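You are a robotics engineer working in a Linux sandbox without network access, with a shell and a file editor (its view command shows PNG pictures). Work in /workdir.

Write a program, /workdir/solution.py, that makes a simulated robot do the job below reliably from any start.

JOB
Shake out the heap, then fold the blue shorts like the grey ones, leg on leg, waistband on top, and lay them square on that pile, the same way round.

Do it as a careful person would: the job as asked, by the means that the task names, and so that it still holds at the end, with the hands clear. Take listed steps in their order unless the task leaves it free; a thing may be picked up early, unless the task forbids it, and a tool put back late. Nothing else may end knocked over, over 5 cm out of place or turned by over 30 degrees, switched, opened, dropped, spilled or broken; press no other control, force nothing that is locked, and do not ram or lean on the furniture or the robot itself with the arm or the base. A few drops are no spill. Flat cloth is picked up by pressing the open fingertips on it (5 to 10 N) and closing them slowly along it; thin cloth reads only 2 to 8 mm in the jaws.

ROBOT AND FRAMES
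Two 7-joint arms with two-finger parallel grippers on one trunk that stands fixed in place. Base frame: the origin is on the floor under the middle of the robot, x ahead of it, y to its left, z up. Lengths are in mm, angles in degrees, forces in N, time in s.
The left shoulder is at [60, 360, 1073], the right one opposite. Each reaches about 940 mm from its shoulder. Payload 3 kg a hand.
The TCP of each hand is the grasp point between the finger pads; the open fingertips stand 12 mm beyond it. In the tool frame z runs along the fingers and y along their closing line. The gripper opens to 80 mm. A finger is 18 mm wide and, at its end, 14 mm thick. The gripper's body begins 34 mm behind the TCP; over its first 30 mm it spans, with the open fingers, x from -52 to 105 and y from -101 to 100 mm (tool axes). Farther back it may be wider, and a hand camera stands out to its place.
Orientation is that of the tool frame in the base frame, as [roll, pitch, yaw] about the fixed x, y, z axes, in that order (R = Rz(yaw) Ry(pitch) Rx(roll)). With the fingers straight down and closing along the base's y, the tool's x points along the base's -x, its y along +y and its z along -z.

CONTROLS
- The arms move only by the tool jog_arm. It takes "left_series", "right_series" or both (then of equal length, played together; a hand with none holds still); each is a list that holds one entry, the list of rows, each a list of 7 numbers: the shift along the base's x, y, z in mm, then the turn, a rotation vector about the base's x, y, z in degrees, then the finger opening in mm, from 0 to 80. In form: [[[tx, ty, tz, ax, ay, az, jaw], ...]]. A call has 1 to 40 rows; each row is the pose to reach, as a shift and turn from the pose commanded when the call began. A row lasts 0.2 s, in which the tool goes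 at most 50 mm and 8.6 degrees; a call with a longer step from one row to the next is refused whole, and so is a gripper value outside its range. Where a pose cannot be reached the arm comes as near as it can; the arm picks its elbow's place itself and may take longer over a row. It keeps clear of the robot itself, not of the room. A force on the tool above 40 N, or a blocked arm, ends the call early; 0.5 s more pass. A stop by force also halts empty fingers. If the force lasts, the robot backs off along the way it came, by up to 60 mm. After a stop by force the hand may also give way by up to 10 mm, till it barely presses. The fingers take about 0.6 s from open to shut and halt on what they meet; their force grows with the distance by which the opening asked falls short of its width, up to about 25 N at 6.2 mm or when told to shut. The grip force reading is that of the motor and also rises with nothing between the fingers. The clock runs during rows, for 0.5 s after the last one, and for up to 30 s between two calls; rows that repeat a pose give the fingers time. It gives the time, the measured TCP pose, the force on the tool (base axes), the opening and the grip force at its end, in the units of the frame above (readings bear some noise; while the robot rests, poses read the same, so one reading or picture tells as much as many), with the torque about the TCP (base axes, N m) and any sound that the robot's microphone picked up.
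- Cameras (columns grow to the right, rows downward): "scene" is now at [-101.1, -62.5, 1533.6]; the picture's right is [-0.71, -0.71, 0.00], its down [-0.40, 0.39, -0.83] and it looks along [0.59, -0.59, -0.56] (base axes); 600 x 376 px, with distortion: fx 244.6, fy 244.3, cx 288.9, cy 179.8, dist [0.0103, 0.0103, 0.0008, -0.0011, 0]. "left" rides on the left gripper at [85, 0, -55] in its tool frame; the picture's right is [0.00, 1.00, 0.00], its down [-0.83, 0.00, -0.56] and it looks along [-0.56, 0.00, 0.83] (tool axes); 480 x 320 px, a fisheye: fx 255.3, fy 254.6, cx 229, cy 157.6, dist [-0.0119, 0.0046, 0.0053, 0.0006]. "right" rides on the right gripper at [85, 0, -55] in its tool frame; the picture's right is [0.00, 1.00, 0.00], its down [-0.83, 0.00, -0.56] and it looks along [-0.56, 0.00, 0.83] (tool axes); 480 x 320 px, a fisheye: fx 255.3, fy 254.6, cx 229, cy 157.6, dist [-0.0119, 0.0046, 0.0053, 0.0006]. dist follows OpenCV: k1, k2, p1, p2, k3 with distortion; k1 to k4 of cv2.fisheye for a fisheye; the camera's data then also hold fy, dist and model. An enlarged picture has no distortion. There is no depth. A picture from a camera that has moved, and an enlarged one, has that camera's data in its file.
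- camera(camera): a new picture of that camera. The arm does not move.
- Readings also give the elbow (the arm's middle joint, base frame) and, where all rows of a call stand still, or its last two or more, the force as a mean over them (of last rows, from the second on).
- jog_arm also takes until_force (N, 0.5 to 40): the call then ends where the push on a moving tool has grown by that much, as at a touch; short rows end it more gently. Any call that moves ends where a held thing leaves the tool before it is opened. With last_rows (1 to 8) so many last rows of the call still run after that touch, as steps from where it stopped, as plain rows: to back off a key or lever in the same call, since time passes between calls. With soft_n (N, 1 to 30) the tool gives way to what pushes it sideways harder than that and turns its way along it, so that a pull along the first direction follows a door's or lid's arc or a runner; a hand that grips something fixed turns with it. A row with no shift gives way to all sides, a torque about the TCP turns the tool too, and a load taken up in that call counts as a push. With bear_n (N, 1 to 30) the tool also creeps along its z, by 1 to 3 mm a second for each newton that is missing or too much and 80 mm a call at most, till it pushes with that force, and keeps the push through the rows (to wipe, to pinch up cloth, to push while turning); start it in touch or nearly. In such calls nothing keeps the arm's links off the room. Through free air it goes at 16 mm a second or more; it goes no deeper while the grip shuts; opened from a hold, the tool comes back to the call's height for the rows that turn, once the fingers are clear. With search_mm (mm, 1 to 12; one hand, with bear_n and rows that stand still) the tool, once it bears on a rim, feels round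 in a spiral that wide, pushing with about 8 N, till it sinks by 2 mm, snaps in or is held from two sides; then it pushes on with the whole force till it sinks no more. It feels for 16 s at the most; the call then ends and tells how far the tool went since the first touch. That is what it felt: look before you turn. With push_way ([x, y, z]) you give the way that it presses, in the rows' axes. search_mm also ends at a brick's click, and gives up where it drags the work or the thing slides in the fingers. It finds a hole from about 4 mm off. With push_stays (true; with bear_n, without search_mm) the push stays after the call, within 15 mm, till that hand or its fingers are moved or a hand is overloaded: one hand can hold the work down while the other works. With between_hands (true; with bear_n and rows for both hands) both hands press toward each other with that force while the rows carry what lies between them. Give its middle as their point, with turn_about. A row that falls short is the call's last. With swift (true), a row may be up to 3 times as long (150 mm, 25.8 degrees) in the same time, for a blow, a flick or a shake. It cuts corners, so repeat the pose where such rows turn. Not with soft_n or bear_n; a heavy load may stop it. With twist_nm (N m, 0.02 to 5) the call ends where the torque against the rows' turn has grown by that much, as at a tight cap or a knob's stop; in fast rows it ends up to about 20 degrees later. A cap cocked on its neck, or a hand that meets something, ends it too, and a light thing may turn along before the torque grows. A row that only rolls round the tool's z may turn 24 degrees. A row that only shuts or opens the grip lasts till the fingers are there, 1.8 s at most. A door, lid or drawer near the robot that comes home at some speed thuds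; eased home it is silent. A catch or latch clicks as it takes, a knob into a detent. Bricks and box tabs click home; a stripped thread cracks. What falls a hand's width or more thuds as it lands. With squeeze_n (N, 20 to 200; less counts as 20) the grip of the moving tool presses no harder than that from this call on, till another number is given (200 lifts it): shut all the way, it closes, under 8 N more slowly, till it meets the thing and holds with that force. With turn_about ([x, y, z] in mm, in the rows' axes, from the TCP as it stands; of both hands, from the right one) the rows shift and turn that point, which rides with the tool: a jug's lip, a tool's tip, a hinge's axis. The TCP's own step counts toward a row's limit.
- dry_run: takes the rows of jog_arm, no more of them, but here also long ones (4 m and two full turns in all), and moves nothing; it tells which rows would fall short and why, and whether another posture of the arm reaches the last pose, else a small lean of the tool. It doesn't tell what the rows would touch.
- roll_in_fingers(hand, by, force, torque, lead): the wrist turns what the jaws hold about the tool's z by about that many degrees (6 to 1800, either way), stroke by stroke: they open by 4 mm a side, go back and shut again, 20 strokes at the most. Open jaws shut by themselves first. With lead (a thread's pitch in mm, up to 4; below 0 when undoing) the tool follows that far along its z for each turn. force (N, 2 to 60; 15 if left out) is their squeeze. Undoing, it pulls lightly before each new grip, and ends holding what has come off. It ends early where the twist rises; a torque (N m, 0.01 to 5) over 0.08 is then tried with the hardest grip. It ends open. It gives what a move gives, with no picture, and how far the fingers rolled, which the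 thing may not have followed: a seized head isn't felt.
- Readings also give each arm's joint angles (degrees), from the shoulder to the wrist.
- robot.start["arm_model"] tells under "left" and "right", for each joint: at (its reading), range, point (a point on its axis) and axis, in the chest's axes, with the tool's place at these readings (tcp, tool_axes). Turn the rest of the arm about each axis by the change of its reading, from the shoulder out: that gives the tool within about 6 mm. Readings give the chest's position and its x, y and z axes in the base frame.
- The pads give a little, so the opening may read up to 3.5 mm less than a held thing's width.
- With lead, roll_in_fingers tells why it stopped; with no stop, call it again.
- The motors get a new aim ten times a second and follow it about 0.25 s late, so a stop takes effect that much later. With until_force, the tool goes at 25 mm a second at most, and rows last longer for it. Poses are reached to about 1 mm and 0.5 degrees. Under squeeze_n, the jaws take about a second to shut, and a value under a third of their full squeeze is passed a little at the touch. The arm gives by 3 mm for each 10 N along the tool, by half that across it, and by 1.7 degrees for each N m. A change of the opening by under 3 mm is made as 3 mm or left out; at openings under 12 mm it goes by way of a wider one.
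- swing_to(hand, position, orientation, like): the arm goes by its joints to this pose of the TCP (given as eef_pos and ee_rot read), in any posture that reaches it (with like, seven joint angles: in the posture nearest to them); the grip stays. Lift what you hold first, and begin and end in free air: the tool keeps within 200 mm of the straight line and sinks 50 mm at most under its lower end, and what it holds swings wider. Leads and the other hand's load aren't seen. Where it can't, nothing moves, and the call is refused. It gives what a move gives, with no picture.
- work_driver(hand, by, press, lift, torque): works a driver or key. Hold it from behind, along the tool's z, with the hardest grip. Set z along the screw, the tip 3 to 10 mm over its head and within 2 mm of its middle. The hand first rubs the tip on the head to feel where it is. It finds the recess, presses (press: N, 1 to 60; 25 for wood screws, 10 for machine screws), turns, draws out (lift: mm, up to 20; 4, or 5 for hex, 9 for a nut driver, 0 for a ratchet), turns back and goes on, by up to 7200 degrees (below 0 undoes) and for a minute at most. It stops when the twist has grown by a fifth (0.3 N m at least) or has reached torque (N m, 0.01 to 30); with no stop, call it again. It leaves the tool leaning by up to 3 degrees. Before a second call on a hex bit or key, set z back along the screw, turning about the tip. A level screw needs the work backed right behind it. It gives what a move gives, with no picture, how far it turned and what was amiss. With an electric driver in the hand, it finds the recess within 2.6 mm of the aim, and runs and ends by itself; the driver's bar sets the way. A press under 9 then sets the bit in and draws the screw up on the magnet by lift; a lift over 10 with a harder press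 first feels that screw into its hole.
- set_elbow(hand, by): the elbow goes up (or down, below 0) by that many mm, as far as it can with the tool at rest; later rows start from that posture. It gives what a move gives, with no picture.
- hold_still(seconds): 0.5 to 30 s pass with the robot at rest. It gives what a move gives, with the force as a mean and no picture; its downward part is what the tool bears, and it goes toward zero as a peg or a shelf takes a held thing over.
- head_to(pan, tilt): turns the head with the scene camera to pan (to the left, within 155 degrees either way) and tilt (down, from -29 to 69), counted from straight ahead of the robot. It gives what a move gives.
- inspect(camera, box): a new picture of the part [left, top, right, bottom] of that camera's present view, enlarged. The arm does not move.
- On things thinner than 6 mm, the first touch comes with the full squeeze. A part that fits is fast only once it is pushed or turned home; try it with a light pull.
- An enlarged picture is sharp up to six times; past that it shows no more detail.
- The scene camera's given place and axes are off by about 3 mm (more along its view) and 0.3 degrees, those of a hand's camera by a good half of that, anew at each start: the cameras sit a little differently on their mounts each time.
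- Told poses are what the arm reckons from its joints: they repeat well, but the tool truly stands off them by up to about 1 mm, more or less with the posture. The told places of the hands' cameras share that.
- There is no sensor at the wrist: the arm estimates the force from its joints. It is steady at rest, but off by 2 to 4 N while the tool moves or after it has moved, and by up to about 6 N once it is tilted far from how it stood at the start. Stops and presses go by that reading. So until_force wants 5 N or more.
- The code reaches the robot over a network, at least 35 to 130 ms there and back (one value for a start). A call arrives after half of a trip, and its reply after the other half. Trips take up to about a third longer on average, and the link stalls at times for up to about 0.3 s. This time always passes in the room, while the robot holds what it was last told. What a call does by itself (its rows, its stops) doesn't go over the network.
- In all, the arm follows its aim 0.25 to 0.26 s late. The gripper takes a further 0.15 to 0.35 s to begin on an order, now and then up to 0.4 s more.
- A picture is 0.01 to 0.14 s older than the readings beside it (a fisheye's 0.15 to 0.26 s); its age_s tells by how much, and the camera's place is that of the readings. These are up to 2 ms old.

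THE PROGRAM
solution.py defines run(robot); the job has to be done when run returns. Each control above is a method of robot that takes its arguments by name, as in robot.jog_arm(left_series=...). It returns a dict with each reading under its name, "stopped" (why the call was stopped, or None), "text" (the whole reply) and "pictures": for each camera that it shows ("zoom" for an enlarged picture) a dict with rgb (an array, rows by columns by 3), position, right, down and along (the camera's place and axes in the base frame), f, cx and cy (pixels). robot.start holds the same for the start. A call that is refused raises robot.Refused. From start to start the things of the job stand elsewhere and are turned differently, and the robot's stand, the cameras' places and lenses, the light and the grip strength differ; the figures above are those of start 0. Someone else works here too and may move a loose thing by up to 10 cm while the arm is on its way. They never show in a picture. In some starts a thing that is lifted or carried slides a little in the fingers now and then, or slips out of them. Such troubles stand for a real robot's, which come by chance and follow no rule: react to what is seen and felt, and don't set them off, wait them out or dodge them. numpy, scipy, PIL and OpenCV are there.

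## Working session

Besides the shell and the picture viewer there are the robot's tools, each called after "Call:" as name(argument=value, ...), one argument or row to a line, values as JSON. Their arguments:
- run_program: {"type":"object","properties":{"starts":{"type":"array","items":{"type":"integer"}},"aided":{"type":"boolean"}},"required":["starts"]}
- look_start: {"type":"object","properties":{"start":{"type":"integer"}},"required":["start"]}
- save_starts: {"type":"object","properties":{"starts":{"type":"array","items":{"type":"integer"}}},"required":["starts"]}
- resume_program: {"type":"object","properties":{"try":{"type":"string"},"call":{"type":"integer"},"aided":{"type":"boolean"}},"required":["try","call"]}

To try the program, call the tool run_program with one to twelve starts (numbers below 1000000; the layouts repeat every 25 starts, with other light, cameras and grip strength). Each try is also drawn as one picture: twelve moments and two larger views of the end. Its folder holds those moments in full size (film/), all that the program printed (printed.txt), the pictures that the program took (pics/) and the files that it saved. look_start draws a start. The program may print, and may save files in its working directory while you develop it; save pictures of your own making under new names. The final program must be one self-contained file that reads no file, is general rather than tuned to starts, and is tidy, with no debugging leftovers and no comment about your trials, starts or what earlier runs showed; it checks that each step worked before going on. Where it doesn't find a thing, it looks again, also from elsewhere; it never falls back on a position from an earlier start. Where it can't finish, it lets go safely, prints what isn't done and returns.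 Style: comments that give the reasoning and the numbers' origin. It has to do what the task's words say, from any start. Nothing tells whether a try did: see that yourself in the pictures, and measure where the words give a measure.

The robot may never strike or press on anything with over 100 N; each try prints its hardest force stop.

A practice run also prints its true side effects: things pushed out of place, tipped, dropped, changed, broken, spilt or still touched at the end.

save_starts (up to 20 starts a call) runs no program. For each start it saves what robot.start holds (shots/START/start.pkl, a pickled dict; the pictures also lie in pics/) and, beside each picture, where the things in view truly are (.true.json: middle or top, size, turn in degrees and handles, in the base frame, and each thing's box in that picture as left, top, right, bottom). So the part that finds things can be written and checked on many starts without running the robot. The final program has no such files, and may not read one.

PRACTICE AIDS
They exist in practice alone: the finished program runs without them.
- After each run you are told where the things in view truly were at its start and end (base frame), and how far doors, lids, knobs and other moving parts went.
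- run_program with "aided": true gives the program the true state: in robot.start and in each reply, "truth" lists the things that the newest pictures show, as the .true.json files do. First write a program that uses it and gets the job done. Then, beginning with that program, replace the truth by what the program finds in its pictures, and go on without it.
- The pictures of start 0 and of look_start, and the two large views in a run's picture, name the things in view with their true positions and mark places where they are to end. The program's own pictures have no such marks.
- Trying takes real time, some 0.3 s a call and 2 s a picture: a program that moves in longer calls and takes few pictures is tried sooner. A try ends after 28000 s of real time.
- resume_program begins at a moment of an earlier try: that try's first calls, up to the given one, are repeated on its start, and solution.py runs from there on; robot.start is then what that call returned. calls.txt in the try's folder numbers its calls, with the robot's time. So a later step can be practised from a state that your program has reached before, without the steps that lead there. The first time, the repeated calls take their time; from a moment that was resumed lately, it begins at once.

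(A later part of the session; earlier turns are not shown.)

View /workdir/v1.png

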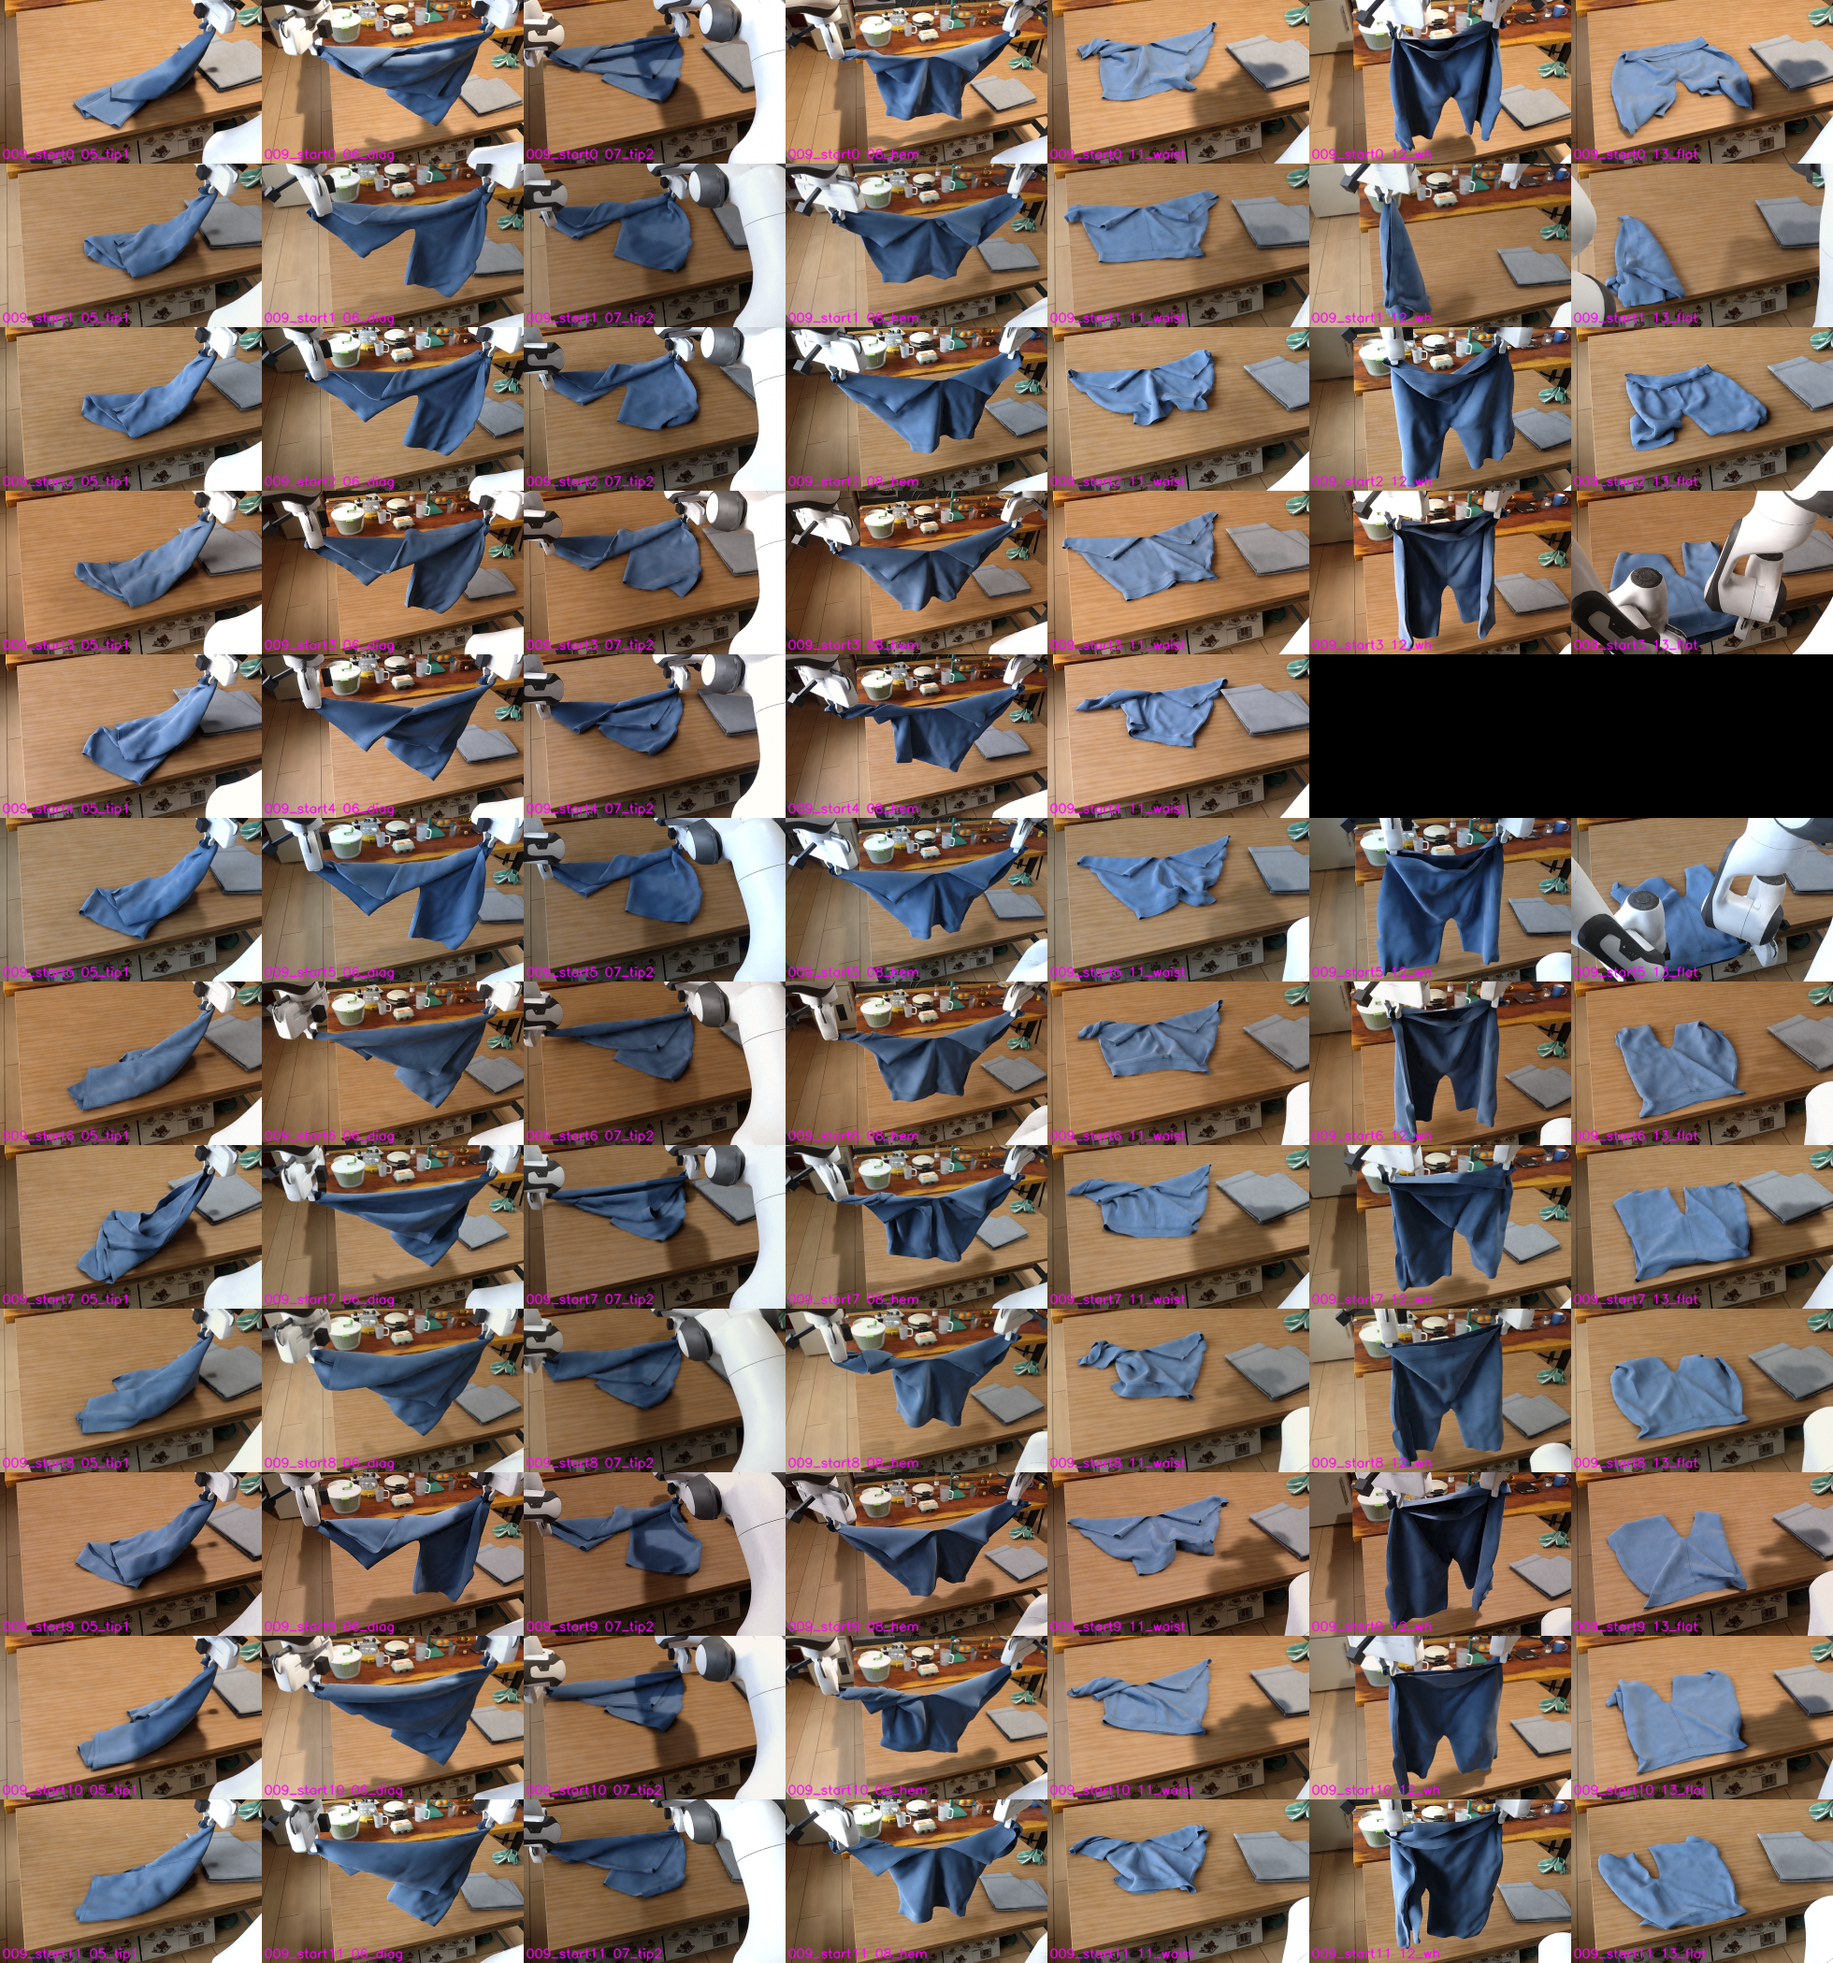

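```bash
cd /workdir && ls && ls dev runs | head -150 && cat dev/lib.py
```

```text
dev
m_right.png
m_scene.png
pics
runs
shots
solution.py
start0
v1.png
v2.png
v3.png
dev:
base.py
e1.py
e2.py
e3.py
e4.py
e5.py
e6.py
kin.py
lib.py
m.py
mock.py
viz.py

runs:
002_start1
004_start0
005_start0
006_start0
006_start1
006_start2
006_start3
007_start0
007_start1
007_start10
007_start11
007_start2
007_start3
007_start4
007_start5
007_start6
007_start7
007_start8
007_start9
008_start0
008_start1
008_start10
008_start11
008_start2
008_start3
008_start4
008_start5
008_start6
008_start7
008_start8
008_start9
009_start0
009_start1
009_start10
009_start11
009_start2
009_start3
009_start4
009_start5
009_start6
009_start7
009_start8
009_start9
import numpy as np, cv2, pickle, time
from scipy.spatial.transform import Rotation as Rot
from scipy import ndimage as ndi
T0=time.time()
say=print
def print(*a):
    with open('log.txt','a') as f: say(*a,file=f)
HANDS=('left','right')
SH={'left':np.array([60,360,1073.]),'right':np.array([60,-360,1073.])}
DOWN=np.diag([-1.,1.,-1.])
TZ=745.
def unit(v): v=np.asarray(v,float); return v/np.linalg.norm(v)
def az(v): return float(np.degrees(np.arctan2(v[1],v[0])))
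def dirv(a): return np.array([np.cos(np.radians(a)),np.sin(np.radians(a))])
def wrap(a,p=360.): return (a+p/2)%p-p/2
def rv(axis,deg): return Rot.from_rotvec(np.asarray(axis,float)*np.radians(deg)).as_matrix()
def wrist_dist(h,p,R):
    z=R[:,2]; c=np.array(p)-207*z-SH[h]; a=c@z
    return np.hypot(a,np.linalg.norm(c-a*z)-88)
def pose(h,p,yaw,level=False,lim=685):
    p=np.array(p,float); R0=rv([0,0,1],yaw)@DOWN; out=unit((p-SH[h])*[1,1,0]); ax=np.cross(out,[0,0,1])
    if level: ax=R0[:,1]*np.sign(R0[:,1]@ax or 1)
    for t in range(0,41 if level else 80):
        R=rv(ax,t)@R0
        if wrist_dist(h,p,R)<lim: break
    return R
def project(p,P):
    P=np.asarray(P,float); sh=P.shape[:-1]; d=P.reshape(-1,3)-np.array(p['position'])
    x,y,z=d@np.array(p['right']),d@np.array(p['down']),d@np.array(p['along'])
    k=p.get('dist'); fy=p.get('fy',p['f'])
    if p.get('model')=='fisheye':
        r=np.hypot(x,y)+1e-9; t=np.arctan2(r,z); td=t*(1+k[0]*t**2+k[1]*t**4+k[2]*t**6+k[3]*t**8); u,v=x/r*td,y/r*td
    else:
        z=np.maximum(z,1e-3);u,v=x/z,y/z
        if k is not None and len(k)==5:
            r2=u*u+v*v; g=1+k[0]*r2+k[1]*r2**2+k[4]*r2**3
            u,v=u*g+2*k[2]*u*v+k[3]*(r2+2*u*u), v*g+k[2]*(r2+2*v*v)+2*k[3]*u*v
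    return np.stack([p['f']*u+p['cx'],fy*v+p['cy']],-1).reshape(*sh,2)
def sample(p,P):
    uv=np.clip(project(p,P),-1e4,1e4).astype(np.float32)
    return cv2.remap(p['rgb'],uv[...,0],uv[...,1],cv2.INTER_LINEAR)
GX,GY=np.meshgrid(np.arange(1180,380,-2.),np.arange(120,-1080,-2.),indexing='ij')
def top(p,z=TZ+3): return sample(p,np.stack([GX,GY,np.full_like(GX,z)],-1))
def blue(im,k=1.25):
    im=cv2.GaussianBlur(im,(0,0),1).astype(float)
    return (im[...,2]>k*im[...,0]+4)
def biggest(m):
    m=ndi.binary_opening(m,iterations=1); l,n=ndi.label(m)
    return ndi.binary_fill_holes(l==1+np.argmax(np.bincount(l.ravel())[1:])) if n else m

class Bot:
    def __init__(s,robot):
        s.r=robot; s.last=robot.start; s.n=0; s.calls=0
        s.jaw={h:(0. if robot.start[h+'_width']<15 else min(80.,round(robot.start[h+'_width']))) for h in HANDS}
        s.yaw={}
        for h in HANDS:
            R=s.rot(h); ax=np.cross(R[:,2],[0,0,-1]); n=np.linalg.norm(ax)
            R=(rv(ax/n,np.degrees(np.arctan2(n,-R[2,2]))) if n>1e-6 else np.eye(3))@R
            s.yaw[h]=az(-R[:,0])
        s.pile=None
    def pos(s,h): return np.array(s.last[h+'_eef_pos'],float)
    def rot(s,h): return Rot.from_euler('xyz',s.last[h+'_ee_rot'],degrees=True).as_matrix()
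    def width(s,h): return s.last[h+'_width']
    def force(s,h): return np.array(s.last[h+'_contact_force'],float)
    def play(s,t,**kw):
        """t[h]: list of (p,R,jaw)"""
        n=len(next(iter(t.values())))
        for i in range(0,n,40):
            a=dict(kw)
            for h,L in t.items():
                p0,R0=s.pos(h),s.rot(h)
                a[h+'_series']=[[[*map(float,np.array(p)-p0),*map(float,Rot.from_matrix(R@R0.T).as_rotvec(degrees=True)),float(j)] for p,R,j in L[i:i+40]]]
                s.jaw[h]=L[i:i+40][-1][2]
            s.last=s.r.jog_arm(**a)
            for k in s.last:
                if 'reach' in k: print('  !!',k,s.last[k])
            if s.last['stopped']:
                if 'until_force' not in kw: print('  !! stopped',s.last['stopped'])
                break
        return s.last
    def go(s,speed=45.,level=False,ease=True,jaw=None,like=None,**t):
        """t[h]: list of waypoints (x,y,z,yaw)"""
        kw={k:t.pop(k) for k in list(t) if k not in HANDS}
        W={}
        for h,L in t.items():
            L=np.array(L,float).reshape(-1,4); W[h]=np.vstack([np.r_[s.pos(h),s.yaw[h]],L])
        m=len(next(iter(W.values())))
        # dense path
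        dense={h:[] for h in W}
        for h,w in W.items():
            Rs=[s.rot(h)]+[pose(h,q[:3] if like is None else like[h],q[3],level and i>=m-3) for i,q in enumerate(w[1:])]
            leans=[Rot.from_matrix(R@(rv([0,0,1],q[3])@DOWN).T).as_rotvec() for R,q in zip(Rs,w)]
            W[h]=np.c_[w,np.array(leans)]
        cost=np.max([np.maximum(np.linalg.norm(np.diff(w[:,:3],axis=0),axis=1)/speed,(np.abs(np.diff(w[:,3]))+np.degrees(np.linalg.norm(np.diff(w[:,4:],axis=0),axis=1)))/8.) for w in W.values()],axis=0)+1e-6
        c=np.r_[0,np.cumsum(cost)]
        n=max(1,int(np.ceil(c[-1])))
        steps=np.ones(n)
        if ease and n>2: steps=np.r_[.35,.7,np.ones(n-2),.7,.35]
        u=np.cumsum(steps)/steps.sum()*c[-1]
        out={}
        for h,w in W.items():
            q=np.stack([np.interp(u,c,w[:,k]) for k in range(7)],1)
            j=s.jaw[h] if jaw is None else jaw[h] if isinstance(jaw,dict) else jaw
            out[h]=[(r[:3],Rot.from_rotvec(r[4:]).as_matrix()@rv([0,0,1],r[3])@DOWN,j) for r in q]
            s.yaw[h]=w[-1,3]
        return s.play(out,**kw)
    def shift(s,offs,jaws=None,**kw):
        """offs[h]: list of offsets"""
        return s.play({h:[(s.pos(h)+np.array(o,float),s.rot(h),s.jaw[h] if jaws is None else jaws[i]) for i,o in enumerate(L)] for h,L in offs.items()},**kw)
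    def st(s,tag=''):
        r=s.last
        print(tag,'t',r['t'],'w%d'%(time.time()-T0),*[f"{h[0]}:{np.round(s.pos(h)).astype(int).tolist()} F{r[h+'_contact_force']} w{r[h+'_width']} g{r[h+'_gripper_force']}" for h in HANDS], (r['stopped'] or '')[:70])
    def pic(s,cam,box=None,name=None):
        r=s.r.camera(camera=cam) if box is None else s.r.inspect(camera=cam,box=[int(v) for v in box])
        p=r['pictures'][cam if box is None else 'zoom']
        s.n+=1
        if cam=='scene' and box is None: s.scene=p
        s.tr=None
        for t in r.get('truth') or []:
            if t['name']=='blue shorts': s.tr=t; print('  T',name,np.array(t['own_corners']).astype(int).tolist(),'neck',t['neck'],'open',t['lies_open'],'top',t['top_z'])
        pickle.dump((p,r.get('truth'),{k:v for k,v in s.last.items() if k not in('pictures','text')}),open(f'p_{s.n:02d}_{name}.pkl','wb'))
        return p
    def head(s):
        s.last=s.r.head_to(pan=-15,tilt=42); s.pic('scene',name='head')
    def zoom(s,P,name):
        uv=project(s.scene,np.array(P,float)); H,W=s.scene['rgb'].shape[:2]
        lo=np.maximum(uv.min(0),0); hi=np.minimum(uv.max(0),[W,H])
        return s.pic('scene',[*lo,*hi],name)
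    def table_view(s,name):
        return s.zoom([[x,y,TZ] for x in(380,1100) for y in(130,-650)],name)
    def cloth(s,p):
        m=blue(top(p))&(GX>407)&(GY<98)&(GY>-560)
        m=biggest(m); return np.c_[GX[m],GY[m]]
    def pinch(s,**t):
        """t[h]=(x,y,yaw,opening)"""
        hi=t.pop('z',TZ); press=t.pop('press',6); via=t.pop('via',90); ramp=t.pop('ramp',1)
        s.go(level=True,jaw={h:q[3] for h,q in t.items()},**{h:[[q[0],q[1],hi+12+via,q[2]],[q[0],q[1],hi+12+20,q[2]]] for h,q in t.items()})
        for h in t:
            s.shift({h:[[0,0,-4*(i+1)] for i in range(9)]},until_force=5); z=s.pos(h)[2]; t0=s.last['t']
            w=s.jaw[h]
            s.shift({h:[[0,0,0]]*(ramp+3)},jaws=[w]+[w*(1-(i+1)/ramp) for i in range(ramp)]+[0,0],bear_n=press,squeeze_n=30)
            print(f" PINCH {h} z{z:.1f}>{s.pos(h)[2]:.1f} {s.last['t']-t0:.1f}s F{s.force(h)[2]} w{s.width(h)} g{s.last[h+'_gripper_force']}",(s.last['stopped'] or '')[:60])
    def track(s,t,fixed=False,**kw):
        """t[h]: one (x,y,z) a row"""
        out={}
        for h,L in t.items():
            out[h]=[(np.array(p,float),s.rot(h) if fixed else pose(h,p,s.yaw[h]),s.jaw[h]) for p in L]
        return s.play(out,**kw)
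    def release(s,hs,w=80,up=100):
        s.shift({h:[[0,0,0]] for h in hs},jaws=[w])
        s.go(**{h:[[*(s.pos(h)+[0,0,up]),s.yaw[h]]] for h in hs})
def tip_of(pts,d,inset=25):
    a=pts@d; near=pts[a>a.max()-6]; t=near.mean(0)
    c=pts[np.linalg.norm(pts-t,axis=1)<60].mean(0); inw=unit(c-t)
    return t+inw*inset,-inw
def start_index(robot,table):
    p=np.array(robot.start['left_eef_pos']); return int(np.argmin([np.linalg.norm(p-q) for q in table]))
STARTS=[[406.2, -61.5, 1049.9], [408.1, -45.8, 1061.4], [476.6, -90.1, 1088.6], [562.7, -110.7, 1084.5], [483.6, -37.3, 1034.5], [483.5, -41.5, 1038.7], [475.7, -94.2, 1099.5], [479.3, -76.1, 1055.6], [404.7, -69.0, 1103.1], [611.4, -23.6, 1104.3], [408.8, -42.5, 1080.4], [575.0, -26.4, 1088.9], [409.0, -35.7, 1072.2], [544.6, -108.3, 1058.4], [408.5, -35.0, 1077.1], [482.6, -53.7, 1022.6], [485.3, -21.9, 1040.3], [405.0, -66.5, 1072.8], [484.5, -17.2, 1054.9], [481.8, -59.6, 1045.1], [637.4, -12.4, 1057.3], [481.2, -61.3, 1031.3], [405.5, -64.6, 1095.6], [407.2, -52.3, 1054.6], [582.8, -116.1, 1016.2]]

def hang_length(b,h,name):
    g=b.pos(h); p=b.zoom([[g[0],g[1]+dy,z] for dy in(-250,250) for z in(TZ-30,g[2]+30)],name)
    out=unit((g-p['position'])*[1,1,0]); side=np.array([-out[1],out[0],0])
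    Z,S=np.meshgrid(np.arange(g[2],TZ-60,-3.),np.arange(200,-200,-3.),indexing='ij')
    P=g*[1,1,0]+S[...,None]*side+Z[...,None]*[0,0,1]
    m=biggest(blue(sample(p,P)))
    return g[2]-Z[m].min()
def hang2(b,name):
    l,r=b.pos('left'),b.pos('right'); x=(l[0]+r[0])/2
    p=b.zoom([[x,y,z] for y in(l[1]+120,r[1]-120) for z in(TZ-30,l[2]+40)],name)
    Z,Y=np.meshgrid(np.arange(l[2],TZ-60,-3.),np.arange(l[1]+120,r[1]-120,-3.),indexing='ij')
    m=biggest(blue(sample(p,np.stack([Z*0+x,Y,Z],-1))))
    return l[2]-Z[m].min()
def shake(b,hs,amp=60,n=3,ax=(0,0,1)):
    o=[np.array(ax)*a for a in [amp,amp]+[-amp,-amp,amp,amp]*(n-1)+[0,0]]
    b.shift({h:o for h in hs},swift=True)
def stretch(b,start,z,x,mid,most=240,force=6,ease=5):
    d=b.pos('left')-b.pos('right'); turn=wrap(90-az(d))
    d0=min(start,np.linalg.norm(d)-10)
    up={h:[*(b.pos(h)[:2]+(s*d[:2]*0.03)),max(b.pos(h)[2],TZ+130),b.yaw[h]] for h,s in(('left',-1),('right',1))}
    b.go(left=[up['left'],[x,mid+d0/2,z,b.yaw['left']+turn]],right=[up['right'],[x,mid-d0/2,z,b.yaw['right']+turn]]); b.st('lifted')
    n=int(most/10)
    b.shift({'left':[[0,5*(i+1),0] for i in range(n)],'right':[[0,-5*(i+1),0] for i in range(n)]},until_force=force); b.st('taut')
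    print('  span',d0,b.pos('left')[1]-b.pos('right')[1])
    b.shift({'left':[[0,-ease,0]],'right':[[0,ease,0]]})
def both(b,pts,dy=0,**kw):
    return b.go(**kw,**{h:[[x,b.pos(h)[1]+dy,z,b.yaw[h]] for x,z in pts] for h in HANDS})
```

```bash
cd /workdir && cat dev/e6.py && cat dev/m.py dev/viz.py dev/mock.py dev/kin.py
```

```text
def run(robot):
    b=Bot(robot); k=start_index(robot,STARTS); print('variant',k)
    R='right';L='left'
    b.go(left=[480,260,1000,-90],right=[630,-350,900,0]); b.head()
    b.go(right=[630,-350,810,0],speed=25); b.shift({R:[[0,0,0]]},jaws=[0],squeeze_n=30); b.st('heap')
    for it in range(2):
        z=[1280,1450][it]; y=[-20,50][it]
        p=b.pos(R)
        b.go(right=[[p[0],p[1],p[2]+150,b.yaw[R]],[570,y,z,90]]); b.st('up')
        shake(b,[R],amp=40,n=2)
        Lh=hang_length(b,R,f'hang{it}'); print('  hang',Lh)
        zt=TZ+Lh
        if it==0:
            b.go(speed=35,right=[[570,y,zt-30,90],[570,-430,TZ+70,90]])
            b.release([R],up=120)
            pts=b.cloth(b.table_view('tip0')); t,d=tip_of(pts,np.array([0,1.])); print('  tip',t,d)
            b.pinch(right=(*t,az(d),70),via=120)
        else:
            b.go(speed=35,right=[[570,y,zt-50,90],[570,-530,TZ+240,90]])
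            pts=b.cloth(b.table_view('tip1')); t,d=tip_of(pts,np.array([0,1.])); print('  tip',t,d)
            b.pinch(left=(*t,wrap(az(d)-90)-90,70))
    stretch(b,470,1220,480,-210)
    shake(b,HANDS,amp=40,n=2,ax=(.5,0,.85)); b.st('shaken')
    D=hang2(b,'diag'); print('  depth',D)
    both(b,[(410,TZ+D+10),(440,TZ+D-40),(820,TZ+55)],dy=80-b.pos(L)[1],speed=35); b.st('laid')
    pts=b.cloth(b.table_view('tip2')); t,d=tip_of(pts,np.array([-1,0.])); print('  tip',t,d)
    h=min(HANDS,key=lambda h:abs(b.pos(h)[1]-t[1]))
    b.release([h],up=100)
    b.pinch(**{h:(*t,wrap(az(d),180),70)},via=110)
    stretch(b,470,1220,480,-210)
    shake(b,HANDS,amp=40,n=2,ax=(.5,0,.85)); b.st('shaken')
    D=hang2(b,'hem'); print('  depth',D)
    both(b,[(410,TZ+D+10),(440,TZ+D-40),(840,TZ+45)],dy=80-b.pos(L)[1],speed=35); b.st('laid')
    b.release(HANDS,up=100)
    b.go(left=[560,200,1100,0],right=[480,-250,1120,0])
    b.pic(R,name='waistR'); b.pic(R,[90,20,370,240],name='waistRz')
    b.go(right=[560,-600,1100,0])
    b.table_view('waist')
    if b.tr is None: return
    W=sorted(np.array(b.tr['own_corners'])[2:,:2],key=lambda p:-p[1]); e=unit(W[0]-W[1]); a=np.array([e[1],-e[0]])
    if np.linalg.norm(W[0]-W[1])<250: return
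    g=k%3; q={}
    for h,w,s in((L,W[0],-1),(R,W[1],1)):
        if g==0: q[h]=(*(w+18*a+18*s*e),az(a+s*e),70)
        if g==1: q[h]=(*(w+13*a+13*s*e),az(a+s*e),50)
        if g==2: q[h]=(*(w+14*a+18*s*e),az(s*e),50)
    b.pinch(**q)
    stretch(b,300,1270,480,-210,most=80,ease=4)
    shake(b,HANDS,amp=40,n=2,ax=(.5,0,.85)); b.st('shaken')
    D=hang2(b,'wh'); print('  depth',D)
    v=k//3
    if v==0: both(b,[(360,1270),(360,TZ+D-50),(830,TZ+30)],speed=30)
    if v==1: both(b,[(790,1270),(790,TZ+D-25),(350,TZ+30)],speed=30)
    if v>=2:
        far={h:[790,b.pos(h)[1],1230] for h in HANDS}
        both(b,[(450,1260)],like=far); b.last=robot.hold_still(seconds=1.0)
        P=[(560,1260),(690,1250),(790,1220),(790,1100),(750,980),(670,880),(580,815),(520,790),(470,780),(440,775)]
        if v==3: P=[(530,1260),(630,1255),(730,1245),(790,1200),(780,1100),(730,1010),(670,930),(610,860),(550,815),(500,790),(460,778),(440,775)]
        b.track({h:[(x,b.pos(h)[1],z) for x,z in P] for h in HANDS},fixed=True,swift=True)
    b.st('laid')
    if v!=1:
        b.release(HANDS,up=100,w=50)
        b.go(left=[560,250,1100,0],right=[560,-650,1100,0])
    b.table_view('flat')
    say(k,'open',b.tr and b.tr['lies_open'])
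#!/usr/bin/env python3
"""m.py out 'glob of runs' 'name1,name2' cols width [o]"""
import sys,re; sys.path.insert(0,'/workdir/dev')
from viz import *
out,rg,names,cols,w=sys.argv[1:6]; mode=sys.argv[6] if len(sys.argv)>6 else ''
ds=[]
for g in rg.split(','): ds+=sorted(glob.glob('/workdir/runs/'+g),key=lambda d:[int(x) for x in re.findall(r'\d+',d)])
ims=[]
for d in ds:
    for n in names.split(','):
        fs=sorted(glob.glob(f'{d}/p_*_{n}.pkl'))
        if not fs: ims.append(np.zeros((10,int(w),3),np.uint8)); continue
        for f in fs:
            p=load(f); im=p['rgb'].copy()
            if mode.startswith('o'):
                a=[float(x) for x in mode[1:].split(',')] if len(mode)>1 else [747,350,1100,-650,200]
                im=ortho(p,a[0],a[1:3],a[3:5],(a[4]-a[3])/int(w),grid=True)
            im=cv2.resize(im,(int(w),int(im.shape[0]*int(w)/im.shape[1])),interpolation=cv2.INTER_AREA)
            cv2.putText(im,d.split('/')[-1]+' '+f.split('/')[-1][2:-4],(2,im.shape[0]-6),0,.45,(255,0,255),1,cv2.LINE_AA); ims.append(im)
save(out,mont(ims,int(cols)))
import numpy as np, cv2, json, pickle, sys, glob
def load(path):
    if path.endswith('.pkl'): return pickle.load(open(path,'rb'))[0]
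    p=json.load(open(path[:-4]+'.json')); p['rgb']=cv2.imread(path)[:,:,::-1].copy(); return p
def project(p,P):
    P=np.asarray(P,float); sh=P.shape[:-1]; d=P.reshape(-1,3)-np.array(p['position'])
    x,y,z=d@np.array(p['right']),d@np.array(p['down']),d@np.array(p['along'])
    k=p.get('dist'); fy=p.get('fy',p['f'])
    if p.get('model')=='fisheye':
        r=np.hypot(x,y)+1e-9; t=np.arctan2(r,z); td=t*(1+k[0]*t**2+k[1]*t**4+k[2]*t**6+k[3]*t**8); u,v=x/r*td,y/r*td
    else:
        z=np.maximum(z,1e-3);u,v=x/z,y/z
        if k is not None and len(k)==5:
            r2=u*u+v*v; g=1+k[0]*r2+k[1]*r2**2+k[4]*r2**3
            u,v=u*g+2*k[2]*u*v+k[3]*(r2+2*u*u), v*g+k[2]*(r2+2*v*v)+2*k[3]*u*v
    return np.stack([p['f']*u+p['cx'],fy*v+p['cy']],-1).reshape(*sh,2)
def ortho(p,z=746,xr=(300,1100),yr=(-1100,300),mm=1.5,grid=True):
    xs=np.arange(xr[1],xr[0],-mm); ys=np.arange(yr[1],yr[0],-mm)
    X,Y=np.meshgrid(xs,ys,indexing='ij'); uv=project(p,np.stack([X,Y,np.full_like(X,z)],-1)).astype(np.float32)
    o=cv2.remap(p['rgb'],uv[...,0],uv[...,1],cv2.INTER_CUBIC)
    if grid:
        for x in range(-2000,2000,100):
            if xr[0]<x<xr[1]:
                r=int((xr[1]-x)/mm); cv2.putText(o,str(x),(0,r),0,.4,(255,255,0)); 
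                for y in range(-2000,2000,100):
                    c=int((yr[1]-y)/mm); cv2.drawMarker(o,(c,r),(255,255,0),0,5)
            if yr[0]<x<yr[1]:
                c=int((yr[1]-x)/mm); cv2.putText(o,str(x),(c-15,10),0,.4,(255,255,0))
    return o
def mont(ims,n,w=None):
    if w: ims=[cv2.resize(i,(w,int(i.shape[0]*w/i.shape[1])),interpolation=cv2.INTER_AREA if w<i.shape[1] else cv2.INTER_CUBIC) for i in ims]
    H=max(i.shape[0] for i in ims);W=max(i.shape[1] for i in ims)
    ims=[np.pad(i,((0,H-i.shape[0]),(0,W-i.shape[1]),(0,0))) for i in ims]
    while len(ims)%n: ims.append(np.zeros_like(ims[0]))
    return np.vstack([np.hstack(ims[i:i+n]) for i in range(0,len(ims),n)])
def save(name,im): cv2.imwrite(name,np.ascontiguousarray(im[:,:,::-1]))
"""Offline stand-in: checks row limits and reach, and paints a blue patch where .shape() says."""
import sys, os, pickle, copy, numpy as np, cv2, importlib.util
sys.path.insert(0,'/workdir/dev')
from scipy.spatial.transform import Rotation as Rot
import kin, viz
class Refused(Exception): pass
class Mock:
    Refused=Refused
    def __init__(s,k=0,useik=True):
        s.start=pickle.load(open(f'/workdir/shots/{k}/start.pkl','rb')); s.t=0; s.useik=useik
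        s.p={h:np.array(s.start[h+'_eef_pos']) for h in kin.SH}; s.R={h:Rot.from_euler('xyz',s.start[h+'_ee_rot'],degrees=True).as_matrix() for h in kin.SH}
        s.q={h:np.array(s.start[h+'_joint angles']) for h in kin.SH}; s.w={h:80. for h in kin.SH}; s.pan,s.tilt=s.start['head pan, tilt']; s.n=0
    def reply(s,stopped=None,pics=None):
        r={'t':round(s.t,1),'stopped':stopped,'text':'','pictures':pics or {},'truth':[{'name':'blue shorts','own_corners':[[830,70,746],[830,-480,746],[450,-390,746],[450,-30,746]],'neck':[450,-210,746],'lies_open':.5,'top_z':760}]}; s.n+=1
        for h in kin.SH:
            r[h+'_eef_pos']=list(s.p[h]); r[h+'_ee_rot']=list(Rot.from_matrix(s.R[h]).as_euler('xyz',degrees=True)); r[h+'_width']=max(s.w[h],4.); r[h+'_contact_force']=[0,0,0]; r[h+'_gripper_force']=0; r[h+'_joint angles']=list(s.q[h]); r[h+'_elbow']=list(kin.fk(h,s.q[h],True)[2][3])
        return r
    def jog_arm(s,left_series=None,right_series=None,until_force=None,swift=False,**kw):
        stopped=None; ser={h:x[0] for h,x in(('left',left_series),('right',right_series)) if x}
        assert len({len(x) for x in ser.values()})==1
        for h,rows in ser.items():
            assert 1<=len(rows)<=40
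            pp=np.zeros(3);pr=Rot.identity(); p0,R0=s.p[h].copy(),s.R[h].copy(); bad=0
            for i,r in enumerate(rows):
                k=3 if swift else 1; rr=Rot.from_rotvec(r[3:6],degrees=True)
                assert 0<=r[6]<=80
                if np.linalg.norm(np.array(r[:3])-pp)>50*k or np.degrees((rr*pr.inv()).magnitude())>8.6*k: raise Refused(f'{h} row {i} step {np.linalg.norm(np.array(r[:3])-pp)} {np.degrees((rr*pr.inv()).magnitude())}')
                pp=np.array(r[:3]);pr=rr; s.p[h]=p0+pp; s.R[h]=rr.as_matrix()@R0; s.w[h]=r[6]
                if s.useik and (i%3==2 or i==len(rows)-1):
                    s.q[h],e=kin.ik(h,s.p[h],s.R[h],s.q[h])
                    if e>3 and not bad: bad=1; print('  MOCK unreachable',h,s.p[h].round(),s.q[h].round(),round(e))
                if until_force and (s.p[h][2]<757 or (len(ser)==2 and i>len(rows)//2)): stopped='force'; break
        s.t+=0.2*len(rows)+0.6
        return s.reply(stopped)
    def hold_still(s,seconds): s.t+=seconds; return s.reply()
    def head_to(s,pan,tilt): s.pan,s.tilt=pan,tilt; s.t+=1; return s.reply()
    def set_elbow(s,hand,by): return s.reply()
    def cam(s,c):
        p=copy.deepcopy(s.start['pictures'][c])
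        if c=='scene':
            R=Rot.from_euler('yz',[s.tilt,s.pan],degrees=True).as_matrix(); p.update(position=np.array([-90,-25,1513.]),along=R[:,0],right=-R[:,1],down=-R[:,2])
        else:
            R=s.R[c]; p.update(position=s.p[c]+R@[85,0,-55],right=R@[0,1,0],down=R@[-.8273,0,-.5617],along=R@[-.5617,0,.8273])
        return p
    def polys(s):
        held=[h for h in kin.SH if s.w[h]<10 and s.p[h][2]>1200]
        if held:
            g=s.p[held[0]]; return [np.array([g+[0,-60,0],g+[0,60,0],g+[0,60,-500],g+[0,0,-min(640,g[2]-760)],g+[0,-60,-500]])]
        return [np.array([[580,-20,746],[760,-200,746],[580,-450,746],[480,-200,746]])]
    def paint(s,p):
        p['rgb'][:]=(200,150,100)
        for P in s.polys():
            D=np.vstack([np.linspace(a,b,10) for a,b in zip(P,np.roll(P,-1,0))])
            cv2.fillPoly(p['rgb'],[np.clip(viz.project(p,D),-5000,5000).astype(np.int32)],(90,130,185))
        return p
    def camera(s,camera): return s.reply(pics={camera:s.paint(s.cam(camera))})
    def inspect(s,camera,box):
        p=s.cam(camera); k=min(600/(box[2]-box[0]),480/(box[3]-box[1])); p.pop('dist');p.pop('model');p.pop('fy')
        p.update(f=p['f']*k,cx=(p['cx']-box[0])*k,cy=(p['cy']-box[1])*k,rgb=np.zeros((int((box[3]-box[1])*k),int((box[2]-box[0])*k),3),np.uint8))
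        return s.reply(pics={'zoom':s.paint(p)})
def load():
    sp=importlib.util.spec_from_file_location('solution','/workdir/solution.py'); m=importlib.util.module_from_spec(sp); sp.loader.exec_module(m); return m
if __name__=='__main__':
    os.makedirs('/tmp/mock',exist_ok=True); os.chdir('/tmp/mock'); m=load()
    for k in sys.argv[1:]: r=Mock(int(k)); m.run(r); print('total',r.t,r.n)
import numpy as np, pickle
from scipy.spatial.transform import Rotation as Rot
from scipy.optimize import least_squares
S=pickle.load(open('/workdir/shots/0/start.pkl','rb')); M=S['arm_model']; C=np.array([0,0,1073.])
def fk(h,q,pts=False):
    m=M[h]; R=np.eye(3); t=np.zeros(3); P=[]
    for a,p,d in zip(m['axis'],m['point'],np.array(q)-m['at']):
        a=np.array(a)/np.linalg.norm(a); p=np.array(p)
        P.append(R@p+t+C)
        r=Rot.from_rotvec(a*np.radians(d)).as_matrix()
        t=R@(p-r@p)+t; R=R@r
    out=(R@np.array(m['tcp'])+t+C, R@np.array(m['tool_axes']).T)
    return (*out,P) if pts else out
def ik(h,p,R,q0=None):
    q0=np.array(M[h]['at'] if q0 is None else q0,float); lo,hi=np.array(M[h]['range']).T
    def f(q):
        a,B=fk(h,q); return np.r_[a-p,Rot.from_matrix(B@R.T).as_rotvec(degrees=True)*5,(q-q0)*0.01]
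    r=least_squares(f,np.clip(q0,lo+1,hi-1),bounds=(lo,hi),max_nfev=60)
    return r.x,np.linalg.norm(r.fun[:6])
SH={'left':np.array([60,360,1073.]),'right':np.array([60,-360,1073.])}
def wrist_dist(h,p,z):
    """least distance shoulder-wrist for tool axis z"""
    z=np.array(z,float); c=np.array(p)-207*z-SH[h]; a=c@z; r=np.linalg.norm(c-a*z)
    return np.hypot(a,r-88)
if __name__=='__main__':
    print(fk('right',[-23.5, 57.8, -4.2, 30.4, -11.0, 119.2, -29.8],True))
    for z in (757,790,1000,1250,1450,1550):
        for tilt in (0,15,30,45,60,90):
            t=np.radians(tilt); r=0
            for rr in range(300,1000,2):
                if wrist_dist('right',SH['right']*[1,1,0]+[rr,0,z],[np.sin(t),0,-np.cos(t)])<712: r=rr
            print(f'z{z} tilt{tilt}:{r}',end='  ')
        print()
```

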